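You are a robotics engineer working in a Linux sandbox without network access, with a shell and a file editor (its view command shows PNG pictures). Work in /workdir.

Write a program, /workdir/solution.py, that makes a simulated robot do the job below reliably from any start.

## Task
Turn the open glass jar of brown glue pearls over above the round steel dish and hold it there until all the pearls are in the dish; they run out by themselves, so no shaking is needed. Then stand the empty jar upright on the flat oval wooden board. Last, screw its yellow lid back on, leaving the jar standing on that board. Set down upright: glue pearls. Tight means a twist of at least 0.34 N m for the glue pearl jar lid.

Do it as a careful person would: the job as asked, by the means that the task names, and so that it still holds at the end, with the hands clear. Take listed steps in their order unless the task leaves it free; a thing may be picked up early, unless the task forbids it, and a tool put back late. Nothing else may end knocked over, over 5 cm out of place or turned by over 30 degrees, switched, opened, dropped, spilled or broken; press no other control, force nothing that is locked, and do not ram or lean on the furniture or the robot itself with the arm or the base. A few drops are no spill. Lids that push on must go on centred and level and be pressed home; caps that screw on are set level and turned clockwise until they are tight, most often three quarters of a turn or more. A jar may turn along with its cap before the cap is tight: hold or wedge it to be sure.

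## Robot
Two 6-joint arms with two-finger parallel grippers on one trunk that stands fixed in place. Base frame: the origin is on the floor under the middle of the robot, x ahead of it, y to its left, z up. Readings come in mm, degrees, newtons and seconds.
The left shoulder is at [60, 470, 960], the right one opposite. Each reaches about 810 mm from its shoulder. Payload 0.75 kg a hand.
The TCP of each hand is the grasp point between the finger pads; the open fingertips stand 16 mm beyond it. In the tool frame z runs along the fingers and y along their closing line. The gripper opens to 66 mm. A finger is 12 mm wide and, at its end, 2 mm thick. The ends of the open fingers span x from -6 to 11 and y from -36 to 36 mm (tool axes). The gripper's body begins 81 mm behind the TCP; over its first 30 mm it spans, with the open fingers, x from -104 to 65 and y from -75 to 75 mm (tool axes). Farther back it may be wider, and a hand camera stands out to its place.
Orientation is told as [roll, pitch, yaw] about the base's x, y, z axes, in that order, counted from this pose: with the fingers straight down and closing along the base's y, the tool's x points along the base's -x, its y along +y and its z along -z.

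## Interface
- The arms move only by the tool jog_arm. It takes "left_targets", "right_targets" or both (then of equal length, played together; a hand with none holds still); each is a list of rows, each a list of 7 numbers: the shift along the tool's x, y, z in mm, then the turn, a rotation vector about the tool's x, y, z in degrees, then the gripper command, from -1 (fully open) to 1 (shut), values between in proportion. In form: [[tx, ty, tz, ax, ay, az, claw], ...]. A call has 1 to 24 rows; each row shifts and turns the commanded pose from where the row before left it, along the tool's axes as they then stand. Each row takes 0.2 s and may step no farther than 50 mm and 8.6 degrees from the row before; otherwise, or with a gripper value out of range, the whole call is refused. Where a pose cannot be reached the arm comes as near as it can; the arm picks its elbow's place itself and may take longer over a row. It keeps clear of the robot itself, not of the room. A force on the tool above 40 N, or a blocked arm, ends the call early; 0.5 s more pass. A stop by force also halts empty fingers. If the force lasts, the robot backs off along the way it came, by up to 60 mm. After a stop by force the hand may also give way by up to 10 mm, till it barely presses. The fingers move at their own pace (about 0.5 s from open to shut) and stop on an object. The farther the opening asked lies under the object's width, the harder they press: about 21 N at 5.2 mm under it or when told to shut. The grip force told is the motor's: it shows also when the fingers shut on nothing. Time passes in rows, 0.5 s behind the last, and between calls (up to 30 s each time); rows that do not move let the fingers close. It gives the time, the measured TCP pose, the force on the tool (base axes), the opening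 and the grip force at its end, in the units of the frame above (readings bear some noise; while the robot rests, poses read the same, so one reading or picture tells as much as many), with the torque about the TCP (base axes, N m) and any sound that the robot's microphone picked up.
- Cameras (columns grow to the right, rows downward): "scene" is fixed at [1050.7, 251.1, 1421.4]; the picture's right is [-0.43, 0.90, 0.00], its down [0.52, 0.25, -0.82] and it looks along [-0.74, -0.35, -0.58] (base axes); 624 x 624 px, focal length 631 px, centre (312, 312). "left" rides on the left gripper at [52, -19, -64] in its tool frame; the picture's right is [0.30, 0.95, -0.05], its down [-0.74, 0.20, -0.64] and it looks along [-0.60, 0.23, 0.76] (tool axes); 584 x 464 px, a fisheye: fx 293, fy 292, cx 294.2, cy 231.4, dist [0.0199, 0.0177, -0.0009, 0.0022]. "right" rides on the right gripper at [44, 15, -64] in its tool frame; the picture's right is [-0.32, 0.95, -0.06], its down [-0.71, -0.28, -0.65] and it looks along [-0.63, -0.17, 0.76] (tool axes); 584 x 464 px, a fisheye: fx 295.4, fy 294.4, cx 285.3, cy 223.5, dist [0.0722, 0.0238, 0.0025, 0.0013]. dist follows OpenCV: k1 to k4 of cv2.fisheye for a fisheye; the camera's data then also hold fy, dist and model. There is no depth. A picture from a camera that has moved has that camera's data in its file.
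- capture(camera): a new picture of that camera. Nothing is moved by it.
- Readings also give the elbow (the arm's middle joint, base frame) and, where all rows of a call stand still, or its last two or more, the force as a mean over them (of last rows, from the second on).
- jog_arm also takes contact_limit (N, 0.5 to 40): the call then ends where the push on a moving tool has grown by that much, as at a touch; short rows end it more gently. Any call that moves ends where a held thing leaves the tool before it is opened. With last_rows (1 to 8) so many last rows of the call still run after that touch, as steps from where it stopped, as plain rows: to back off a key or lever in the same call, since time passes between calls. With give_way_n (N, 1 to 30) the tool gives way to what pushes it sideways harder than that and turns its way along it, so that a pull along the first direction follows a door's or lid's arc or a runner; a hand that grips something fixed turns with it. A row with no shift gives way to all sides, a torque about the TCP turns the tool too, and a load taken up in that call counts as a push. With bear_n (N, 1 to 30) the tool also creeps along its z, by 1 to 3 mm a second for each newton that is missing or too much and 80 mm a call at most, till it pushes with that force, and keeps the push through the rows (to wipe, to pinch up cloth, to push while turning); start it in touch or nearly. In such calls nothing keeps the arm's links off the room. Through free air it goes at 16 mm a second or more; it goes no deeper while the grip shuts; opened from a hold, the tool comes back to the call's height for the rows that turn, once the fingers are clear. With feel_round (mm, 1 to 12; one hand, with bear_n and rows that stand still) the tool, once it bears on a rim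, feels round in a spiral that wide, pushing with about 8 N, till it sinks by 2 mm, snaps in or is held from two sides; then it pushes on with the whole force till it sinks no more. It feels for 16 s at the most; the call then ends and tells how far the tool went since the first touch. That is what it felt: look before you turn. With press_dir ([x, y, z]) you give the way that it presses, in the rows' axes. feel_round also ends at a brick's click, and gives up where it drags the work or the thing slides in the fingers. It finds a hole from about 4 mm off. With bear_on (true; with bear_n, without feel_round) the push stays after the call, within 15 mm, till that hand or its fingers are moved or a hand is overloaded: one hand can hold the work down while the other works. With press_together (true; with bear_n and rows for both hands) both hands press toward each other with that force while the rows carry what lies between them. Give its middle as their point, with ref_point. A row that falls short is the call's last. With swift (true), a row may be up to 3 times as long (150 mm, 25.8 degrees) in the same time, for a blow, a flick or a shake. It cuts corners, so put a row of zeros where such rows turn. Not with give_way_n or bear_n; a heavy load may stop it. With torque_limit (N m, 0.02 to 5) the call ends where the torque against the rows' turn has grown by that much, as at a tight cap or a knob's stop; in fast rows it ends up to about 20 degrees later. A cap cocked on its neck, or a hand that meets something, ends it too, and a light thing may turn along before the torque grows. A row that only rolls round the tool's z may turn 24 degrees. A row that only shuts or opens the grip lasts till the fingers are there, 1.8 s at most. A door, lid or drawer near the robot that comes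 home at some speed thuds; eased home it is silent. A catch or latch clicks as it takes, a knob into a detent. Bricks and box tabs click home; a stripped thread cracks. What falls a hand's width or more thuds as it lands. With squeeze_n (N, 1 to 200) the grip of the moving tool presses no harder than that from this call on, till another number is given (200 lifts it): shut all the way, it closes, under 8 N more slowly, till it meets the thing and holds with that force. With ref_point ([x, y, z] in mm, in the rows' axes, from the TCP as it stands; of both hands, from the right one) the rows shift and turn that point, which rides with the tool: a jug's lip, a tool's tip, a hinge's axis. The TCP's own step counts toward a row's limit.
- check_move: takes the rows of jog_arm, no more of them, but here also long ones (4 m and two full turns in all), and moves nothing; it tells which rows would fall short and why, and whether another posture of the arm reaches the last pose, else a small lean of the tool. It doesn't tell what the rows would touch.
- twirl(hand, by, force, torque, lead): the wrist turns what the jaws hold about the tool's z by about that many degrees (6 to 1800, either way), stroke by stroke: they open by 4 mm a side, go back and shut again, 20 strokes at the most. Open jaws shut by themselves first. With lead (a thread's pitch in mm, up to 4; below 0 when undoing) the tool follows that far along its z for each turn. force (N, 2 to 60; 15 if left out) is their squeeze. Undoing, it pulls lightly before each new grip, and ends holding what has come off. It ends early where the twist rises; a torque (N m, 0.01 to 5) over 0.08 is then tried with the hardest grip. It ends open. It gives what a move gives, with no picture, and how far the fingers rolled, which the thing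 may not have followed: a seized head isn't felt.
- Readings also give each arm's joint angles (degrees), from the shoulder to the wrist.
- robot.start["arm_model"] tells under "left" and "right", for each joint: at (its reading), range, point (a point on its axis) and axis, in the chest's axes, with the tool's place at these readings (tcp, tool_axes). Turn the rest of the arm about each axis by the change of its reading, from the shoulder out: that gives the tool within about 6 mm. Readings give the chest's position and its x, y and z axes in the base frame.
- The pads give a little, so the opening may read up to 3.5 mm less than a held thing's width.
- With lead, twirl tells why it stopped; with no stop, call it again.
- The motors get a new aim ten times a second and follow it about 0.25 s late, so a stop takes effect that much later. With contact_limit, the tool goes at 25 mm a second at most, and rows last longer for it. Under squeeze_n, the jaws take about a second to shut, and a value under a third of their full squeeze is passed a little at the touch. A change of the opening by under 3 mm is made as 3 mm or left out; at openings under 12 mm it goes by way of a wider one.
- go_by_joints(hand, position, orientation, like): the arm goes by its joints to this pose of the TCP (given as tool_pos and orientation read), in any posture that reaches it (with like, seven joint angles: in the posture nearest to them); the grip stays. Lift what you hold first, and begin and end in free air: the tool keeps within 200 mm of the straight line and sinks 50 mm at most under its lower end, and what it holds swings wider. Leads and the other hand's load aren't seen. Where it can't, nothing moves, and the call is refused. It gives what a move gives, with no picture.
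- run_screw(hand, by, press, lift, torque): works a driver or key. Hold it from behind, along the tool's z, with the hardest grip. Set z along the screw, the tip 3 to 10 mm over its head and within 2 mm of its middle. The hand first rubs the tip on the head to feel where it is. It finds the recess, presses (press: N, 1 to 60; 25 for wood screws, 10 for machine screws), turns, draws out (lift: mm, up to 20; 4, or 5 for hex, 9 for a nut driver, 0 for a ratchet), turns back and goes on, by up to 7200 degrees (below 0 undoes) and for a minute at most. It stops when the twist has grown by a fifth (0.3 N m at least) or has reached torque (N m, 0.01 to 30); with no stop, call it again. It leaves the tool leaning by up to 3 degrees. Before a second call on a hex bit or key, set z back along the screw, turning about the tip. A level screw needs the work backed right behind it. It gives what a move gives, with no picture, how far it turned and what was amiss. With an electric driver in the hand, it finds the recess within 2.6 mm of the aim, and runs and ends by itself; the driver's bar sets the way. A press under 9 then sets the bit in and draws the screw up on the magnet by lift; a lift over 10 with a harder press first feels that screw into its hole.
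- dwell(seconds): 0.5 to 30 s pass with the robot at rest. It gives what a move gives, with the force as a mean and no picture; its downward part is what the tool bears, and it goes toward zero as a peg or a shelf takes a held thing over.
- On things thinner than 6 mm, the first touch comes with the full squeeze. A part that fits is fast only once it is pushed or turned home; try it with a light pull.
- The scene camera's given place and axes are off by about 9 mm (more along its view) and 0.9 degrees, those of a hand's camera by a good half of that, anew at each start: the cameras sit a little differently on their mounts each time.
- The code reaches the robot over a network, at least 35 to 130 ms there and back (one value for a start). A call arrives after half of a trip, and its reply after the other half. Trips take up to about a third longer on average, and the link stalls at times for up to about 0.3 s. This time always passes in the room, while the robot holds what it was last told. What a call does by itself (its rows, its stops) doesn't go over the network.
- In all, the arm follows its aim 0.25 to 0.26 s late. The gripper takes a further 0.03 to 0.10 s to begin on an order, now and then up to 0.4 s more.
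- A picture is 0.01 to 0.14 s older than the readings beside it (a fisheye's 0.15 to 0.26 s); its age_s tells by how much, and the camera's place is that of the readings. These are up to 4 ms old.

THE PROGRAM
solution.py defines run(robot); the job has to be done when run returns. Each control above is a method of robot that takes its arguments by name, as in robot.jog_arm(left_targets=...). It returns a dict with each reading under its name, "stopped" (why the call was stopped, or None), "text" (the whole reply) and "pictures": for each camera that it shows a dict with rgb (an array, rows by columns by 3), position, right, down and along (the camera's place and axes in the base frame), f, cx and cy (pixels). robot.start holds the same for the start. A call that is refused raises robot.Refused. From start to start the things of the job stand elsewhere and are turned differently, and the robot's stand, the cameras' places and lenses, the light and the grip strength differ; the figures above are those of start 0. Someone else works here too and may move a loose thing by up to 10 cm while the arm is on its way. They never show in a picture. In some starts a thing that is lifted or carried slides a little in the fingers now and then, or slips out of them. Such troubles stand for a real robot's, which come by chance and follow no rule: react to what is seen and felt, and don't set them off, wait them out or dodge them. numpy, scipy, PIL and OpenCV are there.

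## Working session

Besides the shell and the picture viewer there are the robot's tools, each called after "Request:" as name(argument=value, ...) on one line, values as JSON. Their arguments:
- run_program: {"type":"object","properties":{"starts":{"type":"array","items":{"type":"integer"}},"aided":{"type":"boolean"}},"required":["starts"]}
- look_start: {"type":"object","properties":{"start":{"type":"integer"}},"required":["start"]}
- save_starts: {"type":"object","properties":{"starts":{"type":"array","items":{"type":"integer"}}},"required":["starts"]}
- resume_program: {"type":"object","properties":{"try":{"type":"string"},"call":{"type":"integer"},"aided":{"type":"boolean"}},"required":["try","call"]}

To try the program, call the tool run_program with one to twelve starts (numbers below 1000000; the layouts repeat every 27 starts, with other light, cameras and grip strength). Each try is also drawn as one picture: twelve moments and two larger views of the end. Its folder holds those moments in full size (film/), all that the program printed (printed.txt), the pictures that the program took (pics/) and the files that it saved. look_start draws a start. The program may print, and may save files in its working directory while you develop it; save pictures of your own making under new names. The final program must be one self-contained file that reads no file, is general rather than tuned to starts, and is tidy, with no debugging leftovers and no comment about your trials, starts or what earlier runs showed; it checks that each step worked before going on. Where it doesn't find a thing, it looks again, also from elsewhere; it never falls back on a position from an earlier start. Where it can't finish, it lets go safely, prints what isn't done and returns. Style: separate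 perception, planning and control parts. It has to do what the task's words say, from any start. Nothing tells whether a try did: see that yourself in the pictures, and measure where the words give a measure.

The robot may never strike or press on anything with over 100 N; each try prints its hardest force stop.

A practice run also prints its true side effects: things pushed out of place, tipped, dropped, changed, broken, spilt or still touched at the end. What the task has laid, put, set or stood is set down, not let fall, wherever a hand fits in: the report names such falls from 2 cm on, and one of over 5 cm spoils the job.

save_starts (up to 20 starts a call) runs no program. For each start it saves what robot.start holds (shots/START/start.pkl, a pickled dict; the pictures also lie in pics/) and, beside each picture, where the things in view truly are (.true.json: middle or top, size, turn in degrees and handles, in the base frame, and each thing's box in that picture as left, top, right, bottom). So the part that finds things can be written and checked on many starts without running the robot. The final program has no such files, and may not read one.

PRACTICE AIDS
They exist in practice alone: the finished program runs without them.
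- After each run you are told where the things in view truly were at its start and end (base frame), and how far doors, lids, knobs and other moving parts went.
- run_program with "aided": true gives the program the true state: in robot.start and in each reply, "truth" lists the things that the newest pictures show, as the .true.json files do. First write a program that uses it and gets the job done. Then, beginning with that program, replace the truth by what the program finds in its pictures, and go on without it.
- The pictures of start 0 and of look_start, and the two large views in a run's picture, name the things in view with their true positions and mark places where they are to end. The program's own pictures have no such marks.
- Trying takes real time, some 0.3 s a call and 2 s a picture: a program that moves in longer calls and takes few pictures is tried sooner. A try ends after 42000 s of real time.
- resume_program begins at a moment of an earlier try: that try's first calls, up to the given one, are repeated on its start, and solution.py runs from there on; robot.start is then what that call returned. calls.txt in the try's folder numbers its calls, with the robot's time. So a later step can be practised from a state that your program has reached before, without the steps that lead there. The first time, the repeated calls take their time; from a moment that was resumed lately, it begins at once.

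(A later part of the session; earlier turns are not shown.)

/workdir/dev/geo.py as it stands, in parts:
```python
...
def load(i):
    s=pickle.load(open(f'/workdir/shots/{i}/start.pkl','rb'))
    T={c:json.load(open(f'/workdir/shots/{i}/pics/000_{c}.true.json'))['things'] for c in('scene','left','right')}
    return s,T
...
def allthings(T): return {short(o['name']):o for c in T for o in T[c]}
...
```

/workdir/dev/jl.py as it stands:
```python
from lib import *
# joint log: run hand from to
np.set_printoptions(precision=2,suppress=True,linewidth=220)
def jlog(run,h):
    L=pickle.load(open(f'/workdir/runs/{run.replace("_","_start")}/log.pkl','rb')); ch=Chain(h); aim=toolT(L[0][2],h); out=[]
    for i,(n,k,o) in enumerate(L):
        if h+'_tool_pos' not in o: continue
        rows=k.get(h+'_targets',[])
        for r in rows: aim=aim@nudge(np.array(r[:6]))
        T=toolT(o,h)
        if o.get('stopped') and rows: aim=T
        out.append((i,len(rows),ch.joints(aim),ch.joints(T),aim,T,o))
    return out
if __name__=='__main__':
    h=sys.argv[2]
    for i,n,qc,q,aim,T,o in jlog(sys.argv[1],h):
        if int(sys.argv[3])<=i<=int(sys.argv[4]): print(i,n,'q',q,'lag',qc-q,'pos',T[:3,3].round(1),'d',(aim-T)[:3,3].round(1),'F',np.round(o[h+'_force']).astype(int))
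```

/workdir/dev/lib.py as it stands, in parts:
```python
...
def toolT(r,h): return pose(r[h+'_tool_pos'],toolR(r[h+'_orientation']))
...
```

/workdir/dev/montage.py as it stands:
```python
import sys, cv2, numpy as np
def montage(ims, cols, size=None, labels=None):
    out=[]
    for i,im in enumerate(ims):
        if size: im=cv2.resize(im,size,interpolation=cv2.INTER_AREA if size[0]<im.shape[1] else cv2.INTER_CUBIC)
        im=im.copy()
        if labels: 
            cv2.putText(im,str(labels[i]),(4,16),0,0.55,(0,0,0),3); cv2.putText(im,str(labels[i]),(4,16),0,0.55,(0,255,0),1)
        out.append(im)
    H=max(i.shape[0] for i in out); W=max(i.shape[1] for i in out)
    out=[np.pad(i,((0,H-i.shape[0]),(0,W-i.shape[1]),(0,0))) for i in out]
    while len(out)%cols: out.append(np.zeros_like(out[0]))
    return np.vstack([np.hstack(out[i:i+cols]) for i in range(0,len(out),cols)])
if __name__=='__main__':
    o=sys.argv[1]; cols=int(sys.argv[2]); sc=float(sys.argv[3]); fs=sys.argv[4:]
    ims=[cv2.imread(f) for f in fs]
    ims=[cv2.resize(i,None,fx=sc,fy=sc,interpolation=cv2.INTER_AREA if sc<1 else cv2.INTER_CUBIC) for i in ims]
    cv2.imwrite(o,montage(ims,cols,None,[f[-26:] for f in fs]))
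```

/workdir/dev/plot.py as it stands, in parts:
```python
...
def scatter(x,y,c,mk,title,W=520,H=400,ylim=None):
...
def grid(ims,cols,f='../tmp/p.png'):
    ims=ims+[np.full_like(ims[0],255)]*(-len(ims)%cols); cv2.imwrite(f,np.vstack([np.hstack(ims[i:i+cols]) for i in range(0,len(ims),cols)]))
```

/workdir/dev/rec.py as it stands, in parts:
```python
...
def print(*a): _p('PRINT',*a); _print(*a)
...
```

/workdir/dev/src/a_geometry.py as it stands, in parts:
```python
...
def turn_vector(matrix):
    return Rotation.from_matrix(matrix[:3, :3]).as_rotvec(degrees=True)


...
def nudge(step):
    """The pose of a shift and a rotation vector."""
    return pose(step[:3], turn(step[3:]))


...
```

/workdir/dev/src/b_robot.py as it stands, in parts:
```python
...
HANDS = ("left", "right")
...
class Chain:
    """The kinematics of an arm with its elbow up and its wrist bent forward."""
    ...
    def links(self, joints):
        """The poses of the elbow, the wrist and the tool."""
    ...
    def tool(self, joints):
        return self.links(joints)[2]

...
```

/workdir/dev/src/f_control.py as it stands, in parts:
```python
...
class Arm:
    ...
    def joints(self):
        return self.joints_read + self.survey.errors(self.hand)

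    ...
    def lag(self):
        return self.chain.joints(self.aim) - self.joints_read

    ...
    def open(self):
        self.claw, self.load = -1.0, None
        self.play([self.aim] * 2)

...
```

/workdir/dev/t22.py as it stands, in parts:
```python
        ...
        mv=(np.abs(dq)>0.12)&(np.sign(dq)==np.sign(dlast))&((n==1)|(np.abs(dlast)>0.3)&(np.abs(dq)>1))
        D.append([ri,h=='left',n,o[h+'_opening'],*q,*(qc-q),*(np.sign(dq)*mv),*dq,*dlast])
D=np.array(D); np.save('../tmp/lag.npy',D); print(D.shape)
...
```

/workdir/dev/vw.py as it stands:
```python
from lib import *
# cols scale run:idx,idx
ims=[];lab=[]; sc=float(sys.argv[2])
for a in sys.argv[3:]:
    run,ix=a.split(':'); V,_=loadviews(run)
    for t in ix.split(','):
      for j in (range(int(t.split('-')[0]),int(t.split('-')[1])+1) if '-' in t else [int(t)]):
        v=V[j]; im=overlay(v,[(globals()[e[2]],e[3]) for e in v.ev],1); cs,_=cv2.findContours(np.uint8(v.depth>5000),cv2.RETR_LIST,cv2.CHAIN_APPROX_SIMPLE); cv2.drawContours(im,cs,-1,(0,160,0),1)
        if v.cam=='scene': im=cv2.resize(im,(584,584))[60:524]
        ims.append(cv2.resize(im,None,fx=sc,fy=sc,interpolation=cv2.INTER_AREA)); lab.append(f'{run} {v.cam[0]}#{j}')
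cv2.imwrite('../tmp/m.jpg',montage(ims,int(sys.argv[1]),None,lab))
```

View /workdir/tmp/p.png

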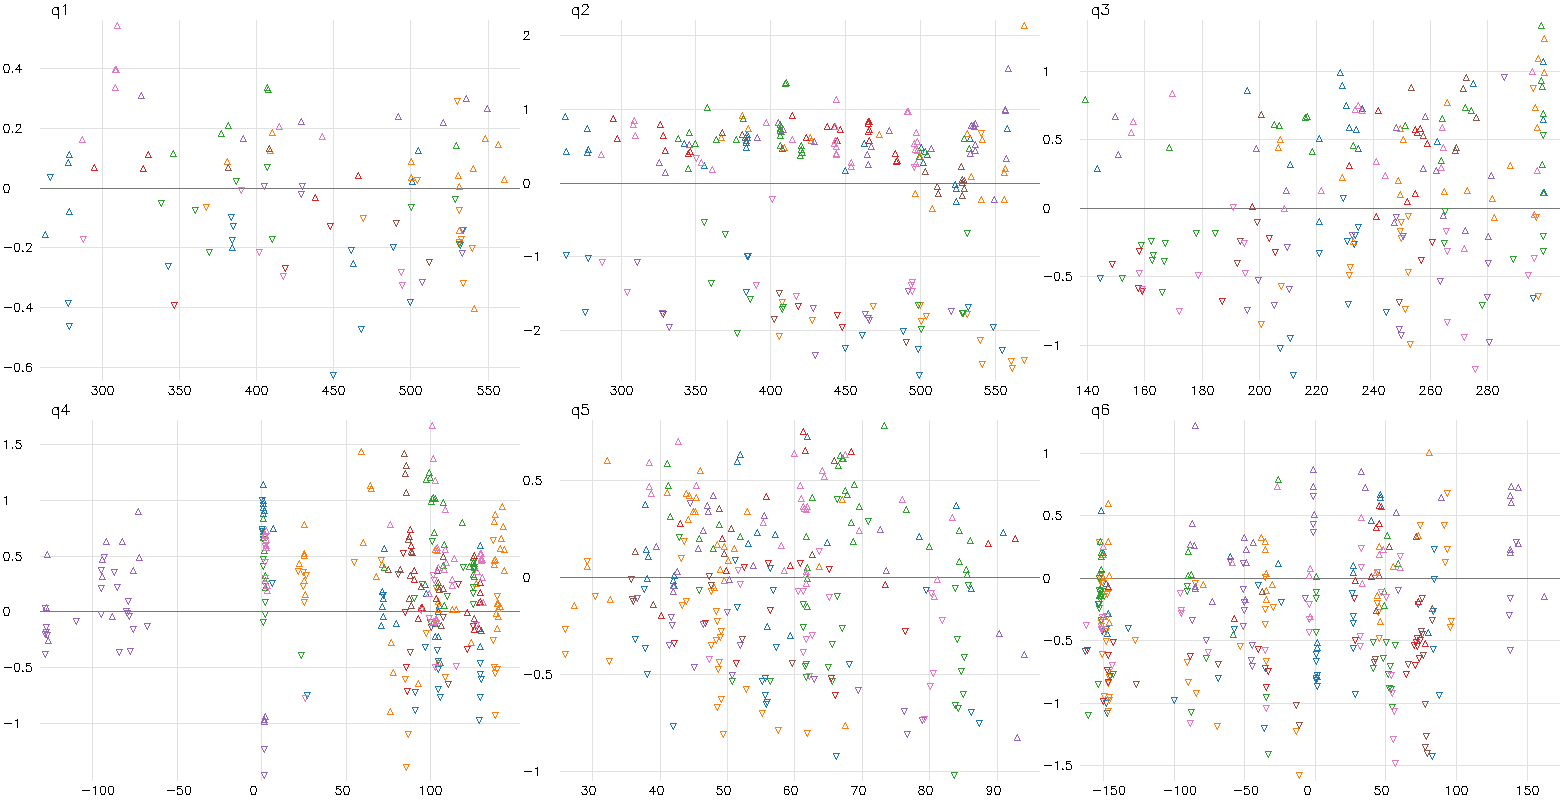

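```bash
cd /workdir/dev; cat > t23.py <<'E'
from jl import *
from plot import *
runs=sys.argv[1:] or ['019_1','020_0','020_2','020_5','020_7','020_14','020_26']
def jac(ch,q):
    T=ch.tool(q); J=[]
    for e in np.eye(6):
        U=ch.tool(q+1e-3*e); J.append(np.r_[(U-T)[:3,3]/1000,np.radians(turn_vector(U@inv(T)))]/np.radians(1e-3))
    return np.array(J)
D=[]
for ri,run in enumerate(runs):
  L=pickle.load(open(f'/workdir/runs/{run.replace("_","_start")}/log.pkl','rb'))
  for h in HANDS:
    ch=Chain(h); J=jlog(run,h); ok=True
    for a,b in zip(J,J[1:]):
        i,n,qc,q,aim,T,o=b
        if not n: continue
        k=L[i][1]
        if 'bear_n' in k: break
        if o['stopped']: continue
        prev=aim@inv(nudge(np.array(k[h+'_targets'][-1][:6]))); dlast=qc-ch.joints(prev)
        dq=q-a[3]
        mv=(np.abs(dq)>0.12)&(np.sign(dq)==np.sign(dlast))&((n==1)|(np.abs(dlast)>0.3)&(np.abs(dq)>1))
        tau=-jac(ch,q)@np.r_[o[h+'_force'],o[h+'_torque']]
        D.append([ri,h=='left',n,o[h+'_opening'],*q,*(qc-q),*(np.sign(dq)*mv),*tau])
D=np.array(D); q=D[:,4:10]; lag=D[:,10:16]; s=D[:,16:22]; tau=D[:,22:28]
ch=Chain('left'); e,w,t=ch.links(q); r=lambda P:norm(P[:,:2,3]-ch.shoulder[:2],axis=1)
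ims=[scatter(lag[:,j],tau[:,j],D[:,0],D[:,1]-.5,f'tau{j+1} vs lag',400,300) for j in range(6)]
for j in range(6):
    m=s[:,j]!=0; x=r(w) if j<2 else (r(w)-r(e) if j==2 else q[:,j])
    ims.append(scatter(x[m],tau[m,j],D[m,0],s[m,j],f'tau{j+1} moving',400,300))
grid(ims,3)
E
python3 t23.py
```

```text
(no output)
```

View /workdir/tmp/p.png

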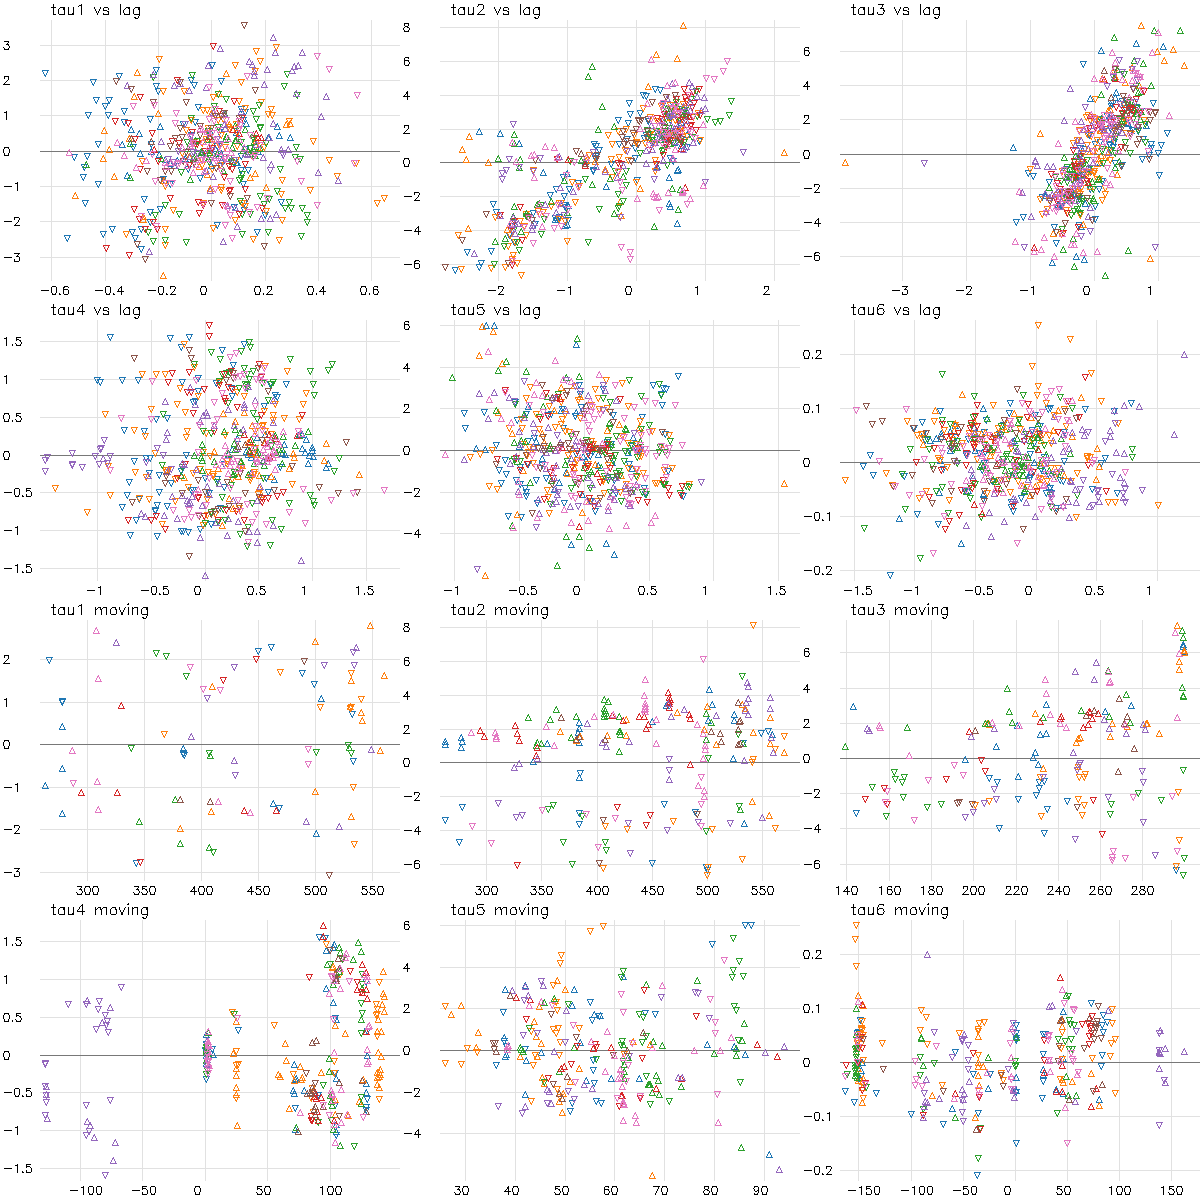

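```bash
cd /workdir/dev; cat > t24.py <<'E'
from jl import *
h='right'
for i,n,qc,q,aim,T,o in jlog('020_0',h):
    if 84<=i<=120: print(i,n,'cmd',qc,'ik',q,'read',np.delete(o[h+'_joint angles'],2),o[h+'_orientation'],o[h+'_tool_pos'])
E
python3 t24.py
```

```text
84 4 cmd [  35.74   50.4    78.94  139.6    48.81 -150.49] ik [  35.7    50.04   79.43  139.66   49.09 -150.5 ] read [  35.7   50.2   79.3  139.8   49.  -150.6] [-163.1, -88.3, -131.9] [550.5, 3.0, 921.7]
85 1 cmd [  35.66   48.81   78.77  139.44   48.39 -150.32] ik [  35.69   50.16   79.2   139.3    48.83 -150.02] read [  35.7   50.2   79.1  139.3   48.7 -150. ] [-167.0, -88.6, -127.9] [550.8, 3.5, 920.7]
86 1 cmd [  35.6    48.41   78.95  139.86   48.23 -150.84] ik [  35.61   50.16   79.18  139.22   48.71 -150.04] read [  35.6   50.2   79.1  139.2   48.6 -150.1] [-162.9, -88.7, -132.1] [551.6, 2.8, 920.3]
87 1 cmd [  35.69   47.99   79.19  140.25   48.19 -151.14] ik [  35.58   49.88   79.19  140.29   48.37 -151.1 ] read [  35.6   50.    79.1  140.4   48.3 -151.2] [-151.8, -88.2, -144.1] [554.7, 1.3, 923.9]
88 1 cmd [  35.79   47.86   79.29  139.17   48.69 -150.16] ik [  35.7    49.52   79.53  139.69   48.52 -150.35] read [  35.7   49.6   79.3  139.6   48.3 -150.3] [-160.9, -88.4, -134.4] [551.5, 2.6, 925.4]
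90 4 cmd [  37.59   54.98   67.24  137.41   43.3  -146.16] ik [  37.73   54.3    68.23  138.34   43.2  -146.76] read [  37.7   54.4   68.1  138.1   43.2 -146.6] [-158.8, -87.6, -136.4] [565.4, 36.1, 932.8]
91 1 cmd [  37.24   56.02   66.78  137.     43.58 -145.75] ik [  37.55   55.92   66.84  137.26   43.3  -145.77] read [  37.6   56.    66.8  137.2   43.2 -145.7] [-160.8, -88.2, -133.9] [567.1, 37.3, 922.0]
92 1 cmd [  37.18   54.14   68.02  138.08   43.63 -146.52] ik [  37.36   55.85   67.92  137.66   43.34 -145.86] read [  37.4   56.    67.7  137.6   43.3 -145.8] [175.0, -89.0, -110.1] [567.1, 33.5, 915.5]
93 1 cmd [  37.42   53.63   67.62  138.35   43.61 -147.01] ik [  37.35   55.42   67.92  137.73   43.43 -146.04] read [  37.4   55.5   67.7  137.6   43.3 -146. ] [-170.8, -88.5, -124.3] [567.4, 33.6, 921.2]
94 1 cmd [  37.58   53.56   67.44  138.56   43.38 -147.32] ik [  37.37   55.37   67.94  138.08   43.41 -146.57] read [  37.4   55.5   67.7  138.    43.3 -146.5] [-162.3, -88.3, -133.0] [567.9, 33.4, 922.0]
95 1 cmd [  37.71   53.53   67.28  138.03   43.25 -146.9 ] ik [  37.71   55.37   67.98  138.69   43.42 -147.02] read [  37.7   55.5   67.7  138.4   43.3 -146.8] [-164.6, -88.1, -130.7] [565.9, 35.8, 922.6]
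96 1 cmd [  37.38   53.5    67.08  137.25   43.15 -146.23] ik [  37.65   55.27   67.82  137.75   43.3  -146.53] read [  37.7   55.4   67.7  137.8   43.1 -146.6] [-152.7, -88.2, -142.2] [565.4, 36.3, 923.4]
97 1 cmd [  37.24   54.13   67.04  137.83   43.22 -146.05] ik [  37.41   55.24   67.51  137.53   43.12 -145.7 ] read [  37.4   55.4   67.4  137.6   43.  -145.8] [-169.3, -88.3, -125.8] [568.1, 34.8, 925.3]
98 1 cmd [  37.39   54.97   67.61  138.23   43.59 -146.9 ] ik [  37.43   55.22   67.56  137.77   43.15 -145.94] read [  37.4   55.3   67.4  137.7   43.1 -145.9] [-168.3, -88.2, -126.9] [568.2, 34.7, 925.6]
100 1 cmd [  37.22   54.95   68.57  138.77   44.39 -147.67] ik [  37.3    55.29   68.07  137.96   43.96 -146.61] read [  37.3   55.3   68.   138.    43.9 -146.6] [-162.2, -87.9, -132.8] [567.1, 33.1, 923.6]
101 1 cmd [  37.27   54.32   69.02  139.13   44.38 -147.78] ik [  37.3    55.21   68.82  139.28   44.27 -147.65] read [  37.3   55.3   68.6  139.2   44.2 -147.6] [-169.4, -87.8, -126.2] [567.3, 30.9, 921.6]
102 1 cmd [  37.31   54.4    68.42  137.77   43.87 -146.65] ik [  37.28   55.23   68.77  138.32   44.   -146.58] read [  37.3   55.3   68.6  138.3   43.9 -146.6] [-178.2, -88.4, -117.0] [566.3, 31.5, 919.7]
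103 1 cmd [  37.38   54.31   68.18  137.76   43.83 -146.96] ik [  37.29   55.24   68.4   137.13   43.65 -146.06] read [  37.3   55.3   68.2  137.2   43.6 -146.1] [-153.8, -88.7, -140.9] [565.5, 33.0, 919.7]
104 1 cmd [  37.44   54.14   68.52  139.35   44.34 -147.64] ik [  37.34   55.22   68.35  138.48   43.68 -146.8 ] read [  37.3   55.3   68.2  138.4   43.6 -146.8] [-169.0, -88.2, -126.4] [567.5, 32.4, 922.1]
106 1 cmd [  37.54   55.18   68.34  139.62   44.47 -147.95] ik [  37.5    55.29   68.3   139.54   44.17 -147.64] read [  37.5   55.3   68.2  139.6   44.  -147.7] [-171.3, -87.4, -124.3] [567.3, 33.2, 924.5]
107 1 cmd [  37.58   55.46   68.28  139.85   44.64 -148.23] ik [  37.54   55.23   68.39  139.81   44.21 -147.81] read [  37.6   55.3   68.2  139.8   44.1 -147.8] [-172.5, -87.3, -123.2] [567.2, 33.2, 925.1]
108 1 cmd [  37.61   55.74   68.17  140.06   44.81 -148.5 ] ik [  37.55   55.24   68.4   139.99   44.39 -148.  ] read [  37.6   55.3   68.2  139.9   44.2 -147.9] [-171.9, -87.1, -123.8] [567.1, 33.2, 925.6]
109 3 cmd [  37.61   55.74   68.17  140.06   44.81 -148.5 ] ik [  37.63   55.25   68.45  140.53   44.66 -148.56] read [  37.6   55.4   68.2  140.4   44.5 -148.4] [-170.4, -86.7, -125.4] [566.8, 33.5, 926.6]
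111 0 cmd [  37.61   55.74   68.17  140.06   44.81 -148.5 ] ik [  37.62   55.29   68.37  140.36   44.68 -148.46] read [  37.7   55.4   68.2  140.4   44.5 -148.5] [-169.7, -86.7, -126.0] [566.7, 33.7, 926.6]
112 0 cmd [  37.61   55.74   68.17  140.06   44.81 -148.5 ] ik [  37.66   55.26   68.44  140.56   44.63 -148.62] read [  37.7   55.4   68.2  140.5   44.5 -148.6] [-169.9, -86.7, -125.9] [566.6, 33.8, 926.6]
115 0 cmd [  37.61   55.74   68.17  140.06   44.81 -148.5 ] ik [  37.68   55.25   68.45  140.59   44.63 -148.62] read [  37.7   55.4   68.2  140.5   44.5 -148.6] [-170.3, -86.7, -125.5] [566.5, 33.9, 926.6]
116 0 cmd [  37.61   55.74   68.17  140.06   44.81 -148.5 ] ik [  37.68   55.25   68.45  140.59   44.63 -148.62] read [  37.7   55.4   68.2  140.5   44.5 -148.6] [-170.2, -86.7, -125.6] [566.5, 33.9, 926.6]
117 0 cmd [  37.61   55.74   68.17  140.06   44.81 -148.5 ] ik [  37.65   55.28   68.38  140.4    44.68 -148.47] read [  37.7   55.4   68.2  140.5   44.5 -148.6] [-170.1, -86.7, -125.6] [566.5, 33.9, 926.6]
119 0 cmd [  37.61   55.74   68.17  140.06   44.81 -148.5 ] ik [  37.68   55.25   68.45  140.59   44.63 -148.63] read [  37.7   55.4   68.2  140.5   44.5 -148.6] [-170.0, -86.7, -125.8] [566.5, 33.9, 926.6]
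120 0 cmd [  37.61   55.74   68.17  140.06   44.81 -148.5 ] ik [  37.68   55.25   68.45  140.58   44.63 -148.64] read [  37.7   55.4   68.2  140.5   44.5 -148.6] [-169.9, -86.7, -125.9] [566.5, 33.9, 926.6]
```

```bash
cd /workdir/runs; sed -n '/take_lid/,$p' 020_start5/dbg.txt | cut -c1-200 | grep -v '^  File\|^    '; cd ../dev; python3 - <<'E'
from lib import *
L=pickle.load(open('/workdir/runs/020_start5/log.pkl','rb'))
n,k,o=L[-1]; print(o['text'][:1200]); print(o.get('truth'))
E
sed -n '/take_lid/,$p' ../runs/020_start7/dbg.txt | cut -c1-200 | grep -v '^  File\|^    '
```

```text
[61] ===== take_lid
[63]   l#28 lid ok v1.00 s0.99 q0.99 top [449.7 264.2 790.6] n [ 2.1 -0.9] -> [452.  261.6 789.1] err [ 3.   2.6 -0.9]
[65] settle l t101 1.5 [454.6 259.8 834.2] F [ 2 -2  4] w [66.0, 66.0] jar[358, 87, 861]y17t0 lid[449, 259, 798]y-4t0
[66]   l#29 lid ok v1.00 s1.00 q0.90 top [449.8 262.2 789.9] n [0.1 1.1] -> [451.5 261.7 789.7] err [ 2.5  2.7 -0.3]
[67] settle l t102 1.12 [453.8 260.3 812.3] F [ 2 -2  6] w [66.0, 66.0] jar[358, 87, 861]y17t0 lid[449, 259, 798]y-4t0
[68]   l#30 lid ok v0.89 s1.00 q0.90 top [450.4 261.7 790.5] n [-0.2  0.5] -> [451.2 261.7 789.9] err [ 2.2  2.7 -0.1]
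[69] shut l t104  [453.5 260.3 811.4] F [-7  3  4] w [59.5, 66.0] jar[358, 87, 861]y17t0 lid[449, 259, 798]y-4t0
[70]   l#31 load lid ok w59.5 [3.7 0.  5.9] pitch 89.8 roll -0.2 tilt 0.2 lid[449, 259, 798]y-4t0
[72]   l#32 load lid ok w59.2 [3.1 0.3 9.6] pitch 89.2 roll 0.8 tilt 1.7 lid[447, 261, 830]y-2t2
[72] ===== hold_jar
[75]   r#33 jar ok v1.00 s0.79 q0.77 top [358.3  92.7 808.7] n [ 1.  -0.8] -> [359.2  88.8 811.6] err [ 1.2  1.8 -0.4]
[76] settle r t118 2.05 [360.9  44.4 903.2] F [ -9 -11   6] w [59.2, 66.0] jar[358, 87, 861]y17t0 lid[447, 261, 830]y-2t2
[77]   r#34 jar ok v1.00 s0.87 q0.85 top [359.5  89.3 814. ] n [-0.1 -0.6] -> [359.2  88.6 811.5] err [ 1.2  1.6 -0.5]
[78] settle r t120 1.05 [360.2  81.1 902.1] F [-10 -13   7] w [59.2, 66.0] jar[358, 87, 861]y17t0 lid[447, 261, 830]y-2t2
[79]   r#35 jar ok v0.82 s0.88 q0.88 top [360.1  87.  810.5] n [-0.2 -1.5] -> [359.3  88.1 811.2] err [ 1.3  1.1 -0.8]
[84] lower r t124 0.38 [359.1  80.7 891.6] F [-10 -11   9] w [59.2, 66.0] jar[358, 87, 861]y17t0 lid[447, 261, 830]y-2t2
[85] shut r t126  [359.2  80.7 891.5] F [-11 -11   9] w [59.2, 65.6] jar[358, 87, 861]y17t0 lid[447, 261, 830]y-2t2
[86]   r#36 jar ok v1.00 s0.88 q0.85 top [358.7  87.6 811.9] n [-0.1 -0.6] -> [359.   87.7 811.2] err [ 1.   0.7 -0.8]
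[86] ===== set_lid
[87] STOP stopped in row 11 (left hand): the held thing left the tool; the commanded pose is now the measured one {}
[87] SOUND heard: thud
[87] Traceback (most recent call last):
<run_path>.Trouble: stopped in row 11 (left hand): the held thing left the tool; the commanded pose is now the measured one

[87] PRINT CRASH Trouble('stopped in row 11 (left hand): the held thing left the tool; the commanded pose is now the measured one')
t: 129.0
left_tool_pos: [427.8, 149.7, 973.0]
left_orientation: [-2.1, 1.5, 15.4]
left_force: [8.6, -5.6, 3.9]
left_torque: [0.23, 0.33, -0.03]
left_opening: 0.0
left_grasp_force: 15.2
left_joint angles: [40.0, 26.2, 0.0, 69.5, 2.5, 83.4, 55.1]
left_elbow: [202.0, 349.9, 1202.9]
right_tool_pos: [365.6, 77.5, 895.8]
right_orientation: [131.0, -87.8, -39.9]
right_force: [1.3, 0.5, -0.7]
right_torque: [-0.06, -0.07, 0.08]
right_opening: 65.6
right_grasp_force: 14.1
right_joint angles: [48.3, 48.6, 0.0, 89.3, 129.6, 61.7, -147.3]
right_elbow: [236.0, -272.2, 1114.0]
left joints allow a turn about the tool's z of: [230.0, -120.0]
chest position: [-0.1, -0.0, 960.3]
chest axes: [[1.0, 0.0, 0.0], [0.0, 1.0, 0.0], [0.0, 0.0, 1.0]]
heard: thud
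stopped in row 11 (left hand): the held thing left the tool; the commanded pose is now the measured one
[]
[71] ===== take_lid
[73]   r#28 lid ok v1.00 s0.98 q0.88 top [ 534.1 -264.3  790.8] n [1.4 0.2] -> [ 532.7 -262.9  789.2] err [ 0.7  1.1 -1.8]
[77] settle r t111 1.34 [ 534.1 -262.   837.3] F [18  8 -4] w [65.8, 66.1] jar[508, -90, 862]y90t0 lid[532, -264, 798]y-168t0
[78]   r#29 lid ok v1.00 s0.95 q0.95 top [ 533.5 -263.4  788.8] n [ 0.8 -0.3] -> [ 533.4 -262.9  788.9] err [ 1.4  1.1 -2.1]
[85] settle r t117 0.59 [ 533.9 -262.8  811. ] F [17  7 -6] w [65.8, 66.1] jar[508, -90, 862]y90t0 lid[532, -264, 798]y-168t0
[86]   r#30 lid ok v0.91 s0.94 q0.94 top [ 533.4 -263.2  789.2] n [ 0.7 -0.1] -> [ 533.7 -262.9  789. ] err [ 1.7  1.1 -2. ]
[87] shut r t119  [ 533.5 -262.8  810.9] F [14  5  0] w [65.8, 60.2] jar[508, -90, 862]y90t0 lid[531, -265, 799]y-168t0
[88]   r#31 load lid ok w60.2 [ 2.3 -0.2  6.9] pitch 74.5 roll -0.6 tilt 0.6 lid[531, -265, 799]y-168t0
[90]   r#32 load lid ok w60.2 [ 2.3 -0.1  6.9] pitch 74.4 roll -0.4 tilt 0.9 lid[529, -266, 840]y-169t0
[90] ===== hold_jar
[93]   l#33 jar NOT SEEN
[94]   s#34 jar ok v1.00 s1.00 q1.00 top [506.4 -91.9 806.7] n [-0.1  0.7] -> [508.4 -88.7 810.7] err [ 0.4  1.3 -2.3]
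[95] settle l t132 1.68 [499.6 -45.9 903.9] F [-13  12   6] w [65.8, 60.2] jar[508, -90, 862]y90t0 lid[529, -266, 840]y-169t0
[96]   l#35 jar NOT SEEN
[97]   s#36 jar ok v0.89 s0.98 q0.98 top [506.6 -91.  807.3] n [0.5 0.9] -> [508.6 -88.7 810.6] err [ 0.6  1.3 -2.4]
[102] settle l t138 1.06 [506.7 -80.5 900.7] F [-11   9   0] w [65.8, 60.2] jar[508, -90, 862]y90t0 lid[529, -266, 840]y-169t0
[103]   l#37 jar NOT SEEN
[104]   s#38 jar ok v0.54 s1.00 q0.95 top [508.4 -89.1 810.3] n [-0.6  0.2] -> [508.6 -88.8 810.6] err [ 0.6  1.2 -2.4]
[110] lower l t143 0.4 [506.5 -81.8 891. ] F [-14  12   9] w [65.8, 60.2] jar[508, -90, 862]y90t0 lid[529, -266, 840]y-169t0
[111] shut l t144  [506.1 -82.6 889.7] F [-15  13   9] w [64.7, 60.2] jar[508, -90, 862]y90t0 lid[529, -266, 840]y-169t0
[112]   l#39 jar NOT SEEN
[112] ===== set_lid
[115]   r#40 load lid ok w60.2 [2.2 0.  6.9] pitch 74.4 roll -0.2 tilt 0.8 lid[528, -70, 986]y-145t1
[116]   r#41 jar ok v0.46 s1.00 q1.00 top [508.3 -88.9 807.7] n [-1.4  0.9] -> [508.5 -88.8 810.6] err [ 0.5  1.2 -2.4]
[116] Traceback (most recent call last):
<run_path>.Trouble: the right arm can't go straight there

[116] PRINT CRASH Trouble("the right arm can't go straight there")
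```

View /workdir/runs/020_start5/film.png

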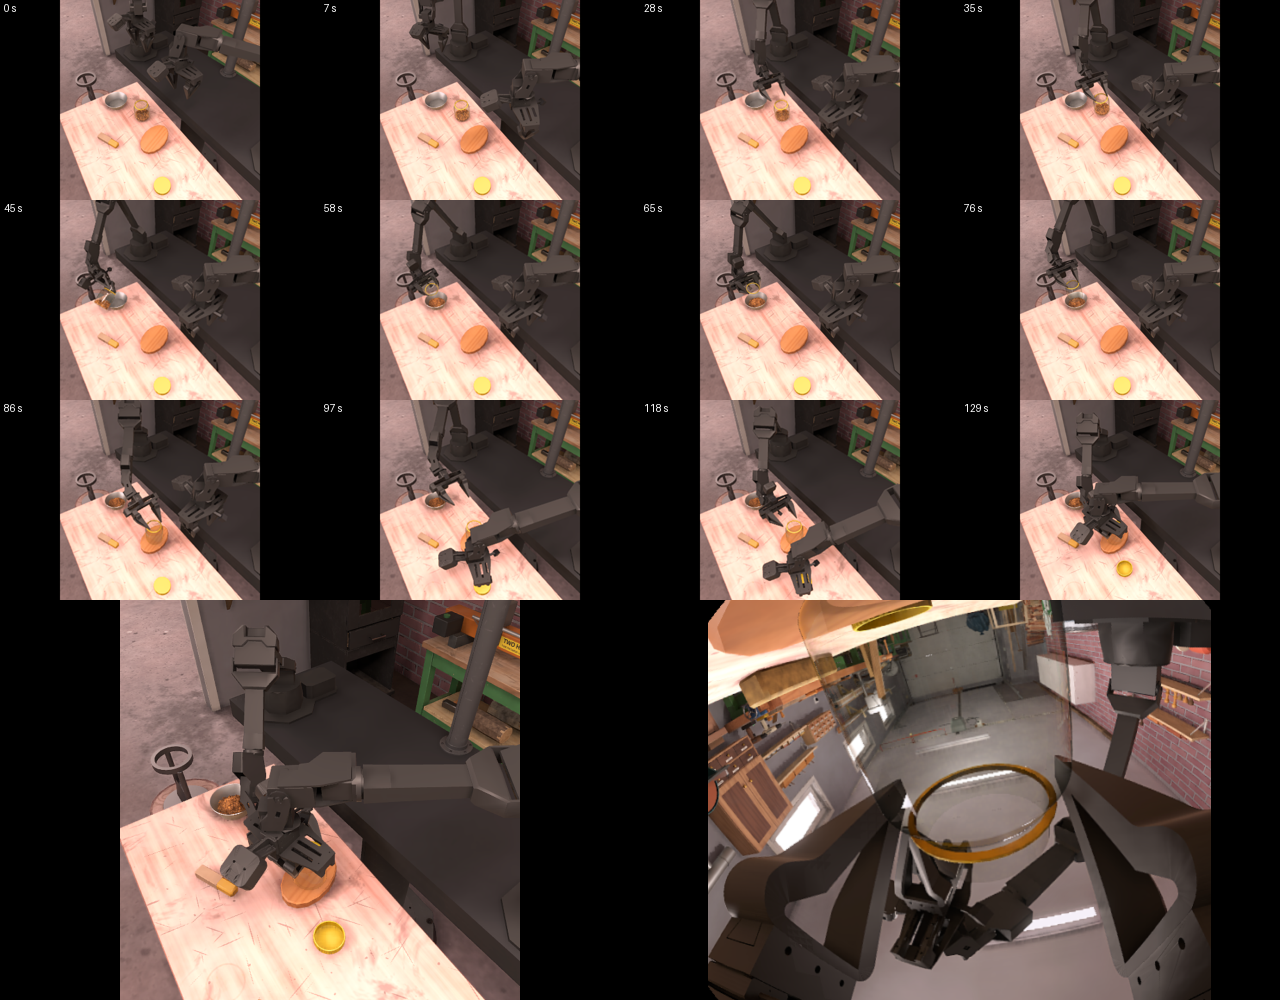

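```bash
cd /workdir/dev; python3 vw.py 3 0.8 020_7:33,35,37,41 020_14:30 020_0:11; python3 - <<'E'
from lib import *
print([ (i,o['tilt']) for i in range(40) for n,o in allthings(i).items() if o['tilt']>3])
E
sed -n '/stand_jar/,$p' ../runs/020_start14/dbg.txt | cut -c1-200 | grep -v '^  File\|^    '
```

```text
[45] ===== stand_jar
[46]   s#23 board NOT SEEN
[47]   l#24 board ok v1.00 s0.93 q0.93 top [450.7  84.8 783.6] n [-2.2  2.8] -> [448.2  88.4 789.2] err [ 4.2 -1.6 -3.8]
[49]   r#25 load jar ok w52.8 [ 2.9 -0.5  1. ] pitch 26.3 roll -0.3 tilt 1.3 jar[447, 90, 908]y-174t1
[50]   s#26 board ok v0.55 s0.75 q0.75 top [452.7 164.7 739.7] n [-1.3  3.8] -> [440.6 185.3 788.3] err [-3.4 95.3 -4.7]
[51]   l#27 board ok v0.81 s0.92 q0.92 top [450.7  84.5 782.2] n [-2.   3.2] -> [447.4  88.7 788.1] err [ 3.4 -1.3 -4.9]
[52]   r#28 board ok v0.39 s0.79 q0.79 top [453.8  89.6 807.5] n [-0.1 -0.5] -> [448.   87.5 788.5] err [ 4.  -2.5 -4.5]
[54] settle r t86 1.52 [447.5  86.1 913.4] F [-2  0  2] w [66.0, 52.8] jar[449, 90, 884]y-174t1 lid[422, 228, 801]y-17t0
[55]   r#29 load jar ok w52.8 [ 3.1 -0.2  1.3] pitch 25.7 roll 0.3 tilt 0.9 jar[449, 90, 883]y-174t1
[55] PRINT pearls False
[63] lower r t93 7.23 [449.1  85.  894.5] F [5 1 6] w [66.0, 52.8] jar[451, 90, 865]y-174t1 lid[422, 228, 801]y-17t0
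[64] relax r t94  [449.3  84.8 894.5] F [-4 -4  1] w [66.0, 52.8] jar[451, 90, 865]y-174t1 lid[422, 228, 801]y-17t0
[65] open r t95  [449.2  84.7 894.3] F [1 0 0] w [66.0, 66.0] jar[452, 91, 864]y-174t0 lid[422, 228, 801]y-17t0
[67]   r#30 jar NOT SEEN
[67] Traceback (most recent call last):
<run_path>.Trouble: the jar doesn't stand on the board

[67] PRINT CRASH Trouble("the jar doesn't stand on the board")Traceback (most recent call last):
  File "<stdin>", line 2, in <module>
  File "/workdir/dev/geo.py", line 30, in allthings
    def allthings(T): return {short(o['name']):o for c in T for o in T[c]}
                                                          ^
TypeError: 'int' object is not iterable
```

View /workdir/tmp/m.jpg

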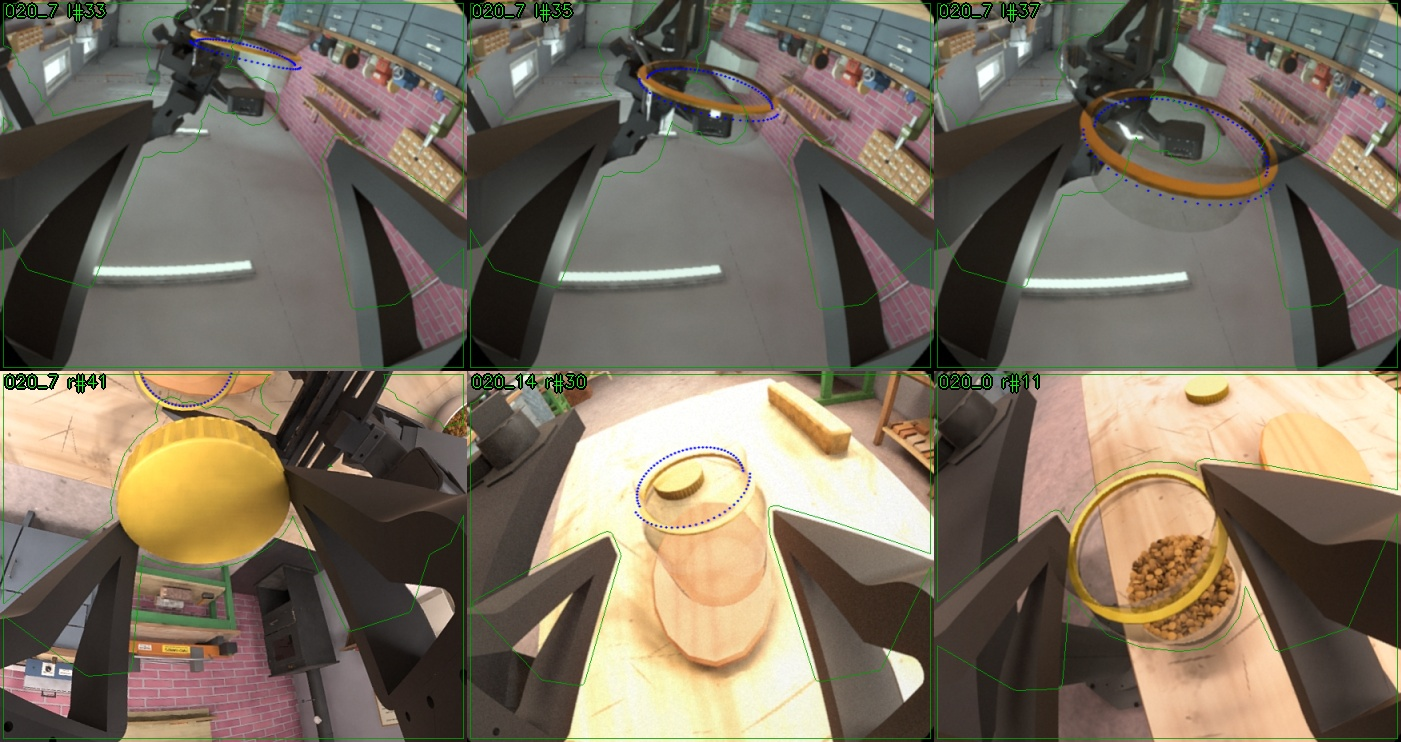

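```bash
cd /workdir/dev; cat > t25.py <<'E'
from jl import *
from plot import *
runs=sys.argv[1:] or ['019_1','020_0','020_2','020_5','020_7','020_14','020_26']
D=[]
for ri,run in enumerate(runs):
  L=pickle.load(open(f'/workdir/runs/{run.replace("_","_start")}/log.pkl','rb'))
  for h in HANDS:
    ch=Chain(h); J=jlog(run,h); print(run,h,J[0][-1][h+'_orientation'],J[0][-1][h+'_joint angles'],end=' '); n0=len(D)
    for a,b in zip(J,J[1:]):
        i,n,qc,q,aim,T,o=b
        if 'bear_n' in L[i][1]: break
        if not 0<n<4 or o['stopped']: continue
        D.append([ri,h=='left',*(qc-a[3]),*(q-a[3])])
    d=np.array(D[n0:]); print((d[:,2:8]-d[:,8:]).mean(0) if len(d) else '')
D=np.array(D); pre=D[:,2:8]; dq=D[:,8:]
ims=[]
for j in range(6):
    m=np.abs(pre[:,j])<(3.2 if j==1 else 1.6); ims.append(scatter(pre[m,j],dq[m,j],D[m,0],D[m,1]-.5,f'dq{j+1} vs cmd'))
grid(ims,3)
E
python3 t25.py
```

```text
019_1 left [0.6, 0.4, 0.0] [60.5, 18.4, 0.0, 61.6, 0.1, 100.7, 60.5] [-0.03 -0.28 -0.06  0.8  -0.1  -0.53]
019_1 right [-0.7, 0.3, 0.0] [59.7, 11.7, 0.0, 62.5, 0.0, 106.6, 59.7] [-0.17 -0.51  0.2  -0.13 -0.07 -0.3 ]
020_0 left [0.7, 0.4, 0.0] [60.4, 17.3, 0.0, 62.0, 0.0, 101.5, 60.3] [-0.09 -0.19  0.24  0.44 -0.19 -0.12]
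020_0 right [-0.7, 0.4, 0.0] [60.3, 17.9, 0.0, 56.1, 0.0, 106.8, 60.3] [ 0.04 -0.77 -0.05  0.04 -0.06 -0.3 ]
020_2 left [0.7, 0.3, 0.0] [61.4, 24.0, 0.0, 53.8, 0.0, 102.9, 61.3] [ 0.05 -0.81  0.22  0.35 -0.22 -0.12]
020_2 right [-0.6, 0.5, 0.0] [39.3, 2.0, 0.0, 85.0, -0.1, 93.8, 39.2] [ 0.19  0.11  0.02  0.58  0.38 -0.39]
020_5 left [0.6, 0.3, 0.0] [59.6, 8.6, 0.0, 77.0, 0.0, 95.1, 59.6] [ 0.18  0.67 -0.03  0.52  0.07 -0.38]
020_5 right [-0.5, 0.4, 0.0] [59.6, 10.8, 0.0, 64.0, 0.1, 105.9, 59.6] [-0.06  0.53  0.    0.26  0.15 -0.48]
020_7 left [0.6, 0.5, 0.0] [59.7, 10.3, 0.0, 74.5, 0.1, 96.0, 59.7] [ 0.16 -0.07 -0.22  0.01 -0.04  0.22]
020_7 right [-0.8, 0.4, 0.0] [60.5, 17.4, 0.0, 64.6, 0.0, 98.9, 60.5] [-0.06 -1.3   0.4  -1.14 -0.2   0.56]
020_14 left [0.7, 0.3, 0.0] [59.8, 12.0, 0.0, 62.5, -0.1, 106.3, 59.7] 
020_14 right [-0.8, 0.5, 0.1] [59.8, 10.6, 0.0, 73.9, 0.1, 96.5, 59.7] [-0.1  -0.21  0.49  0.43 -0.04 -0.63]
020_26 left [0.6, 0.4, 0.0] [60.5, 18.6, 0.0, 61.0, 0.1, 101.2, 60.5] [-0.05 -0.06 -0.    0.47 -0.14 -0.15]
020_26 right [-0.4, 0.5, 0.1] [39.5, 3.3, 0.0, 82.1, 0.0, 95.3, 39.4] [ 0.06  0.13  0.07  0.48  0.34 -0.44]
```

View /workdir/tmp/p.png

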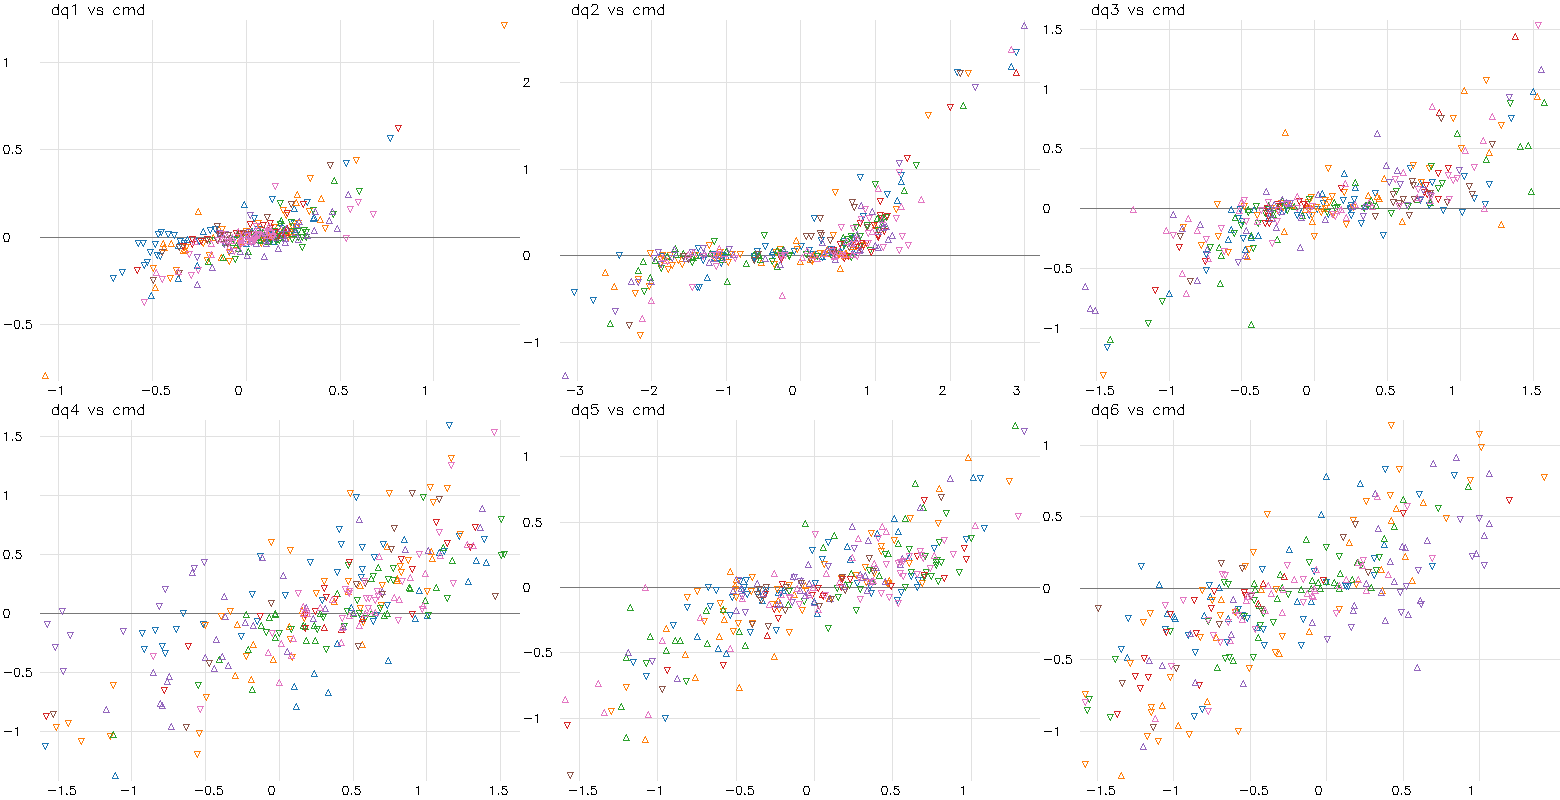

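```bash
cd /workdir/dev; cat > t26.py <<'E'
from lib import *
from plot import *
np.set_printoptions(precision=3,suppress=True,linewidth=220)
runs=['019_1','020_0','020_2','020_5','020_7','020_14','020_26']
Ls=[pickle.load(open(f'/workdir/runs/{run.replace("_","_start")}/log.pkl','rb')) for run in runs]
pre_={}
for ri,L in enumerate(Ls):
  for h in HANDS:
    ch=Chain(h); rel=np.eye(4); q0=ch.joints(toolT(L[0][2],h)); qp=q0; E=[]
    for n,k,o in L[1:]:
        if h+'_tool_pos' not in o: continue
        rows=k.get(h+'_targets',[])
        if rows and ('bear_n' in k or o['stopped']): break
        for r in rows: rel=rel@nudge(np.array(r[:6]))
        q=ch.joints(toolT(o,h))
        if 0<len(rows)<4: E.append((rel,qp,q))
        qp=q
    if E: pre_[ri,h]=(ch,q0,*map(np.array,zip(*E)))
def data(w):
    D=[]
    for (ri,h),(ch,q0,rel,qp,q) in pre_.items():
        ex=q0[1]+q0[2]+q0[4]-180
        qc=ch.joints(ch.tool(q0-ex*np.array([0,w[0],w[1],0,w[2],0]))@rel)
        D.append(np.c_[[ri]*len(q),[h=='left']*len(q),qc-qp,q-qp])
    return np.vstack(D)
from scipy.optimize import least_squares
def fit(D):
    out=[]
    for j in range(6):
        x,y=D[:,2+j],D[:,8+j]; m=np.abs(y)<2
        r=least_squares(lambda p:(x-np.clip(x,p[0],p[1])-y)[m],[-.3,.3],loss='soft_l1',f_scale=.1); out.append([*r.x,np.abs(r.fun).mean()])
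    return np.array(out)
for w in [(0,0,0),(1,0,0),(.7,.3,0),(.5,.5,0),(.3,.7,0),(.6,.2,.2),(.4,.3,.3),(0,0,1),(.5,0,0)]: print(w,fit(data(w))[:,2])
D=data((.7,.3,0)); print(fit(D)); pre=D[:,2:8]; dq=D[:,8:]; ims=[]
for j in range(6):
    m=np.abs(pre[:,j])<(3.6 if j==1 else 1.6); ims.append(scatter(pre[m,j],dq[m,j],D[m,0],D[m,1]-.5,f'dq{j+1} vs cmd'))
grid(ims,3)
E
python3 t26.py
```

```text
(0, 0, 0) [0.06  0.125 0.14  0.27  0.157 0.24 ]
(1, 0, 0) [0.062 0.125 0.14  0.238 0.151 0.23 ]
(0.7, 0.3, 0) [0.057 0.123 0.137 0.225 0.139 0.219]
(0.5, 0.5, 0) [0.057 0.123 0.141 0.221 0.134 0.22 ]
(0.3, 0.7, 0) [0.059 0.124 0.149 0.224 0.133 0.228]
(0.6, 0.2, 0.2) [0.057 0.123 0.142 0.23  0.145 0.225]
(0.4, 0.3, 0.3) [0.059 0.122 0.151 0.231 0.146 0.228]
(0, 0, 1) [0.063 0.131 0.174 0.262 0.173 0.261]
(0.5, 0, 0) [0.061 0.124 0.14  0.245 0.151 0.229]
[[-0.255  0.249  0.057]
 [-2.314  0.177  0.123]
 [-0.711  0.347  0.137]
 [-0.155  0.406  0.225]
 [-0.292  0.364  0.139]
 [-0.423  0.225  0.219]]
```

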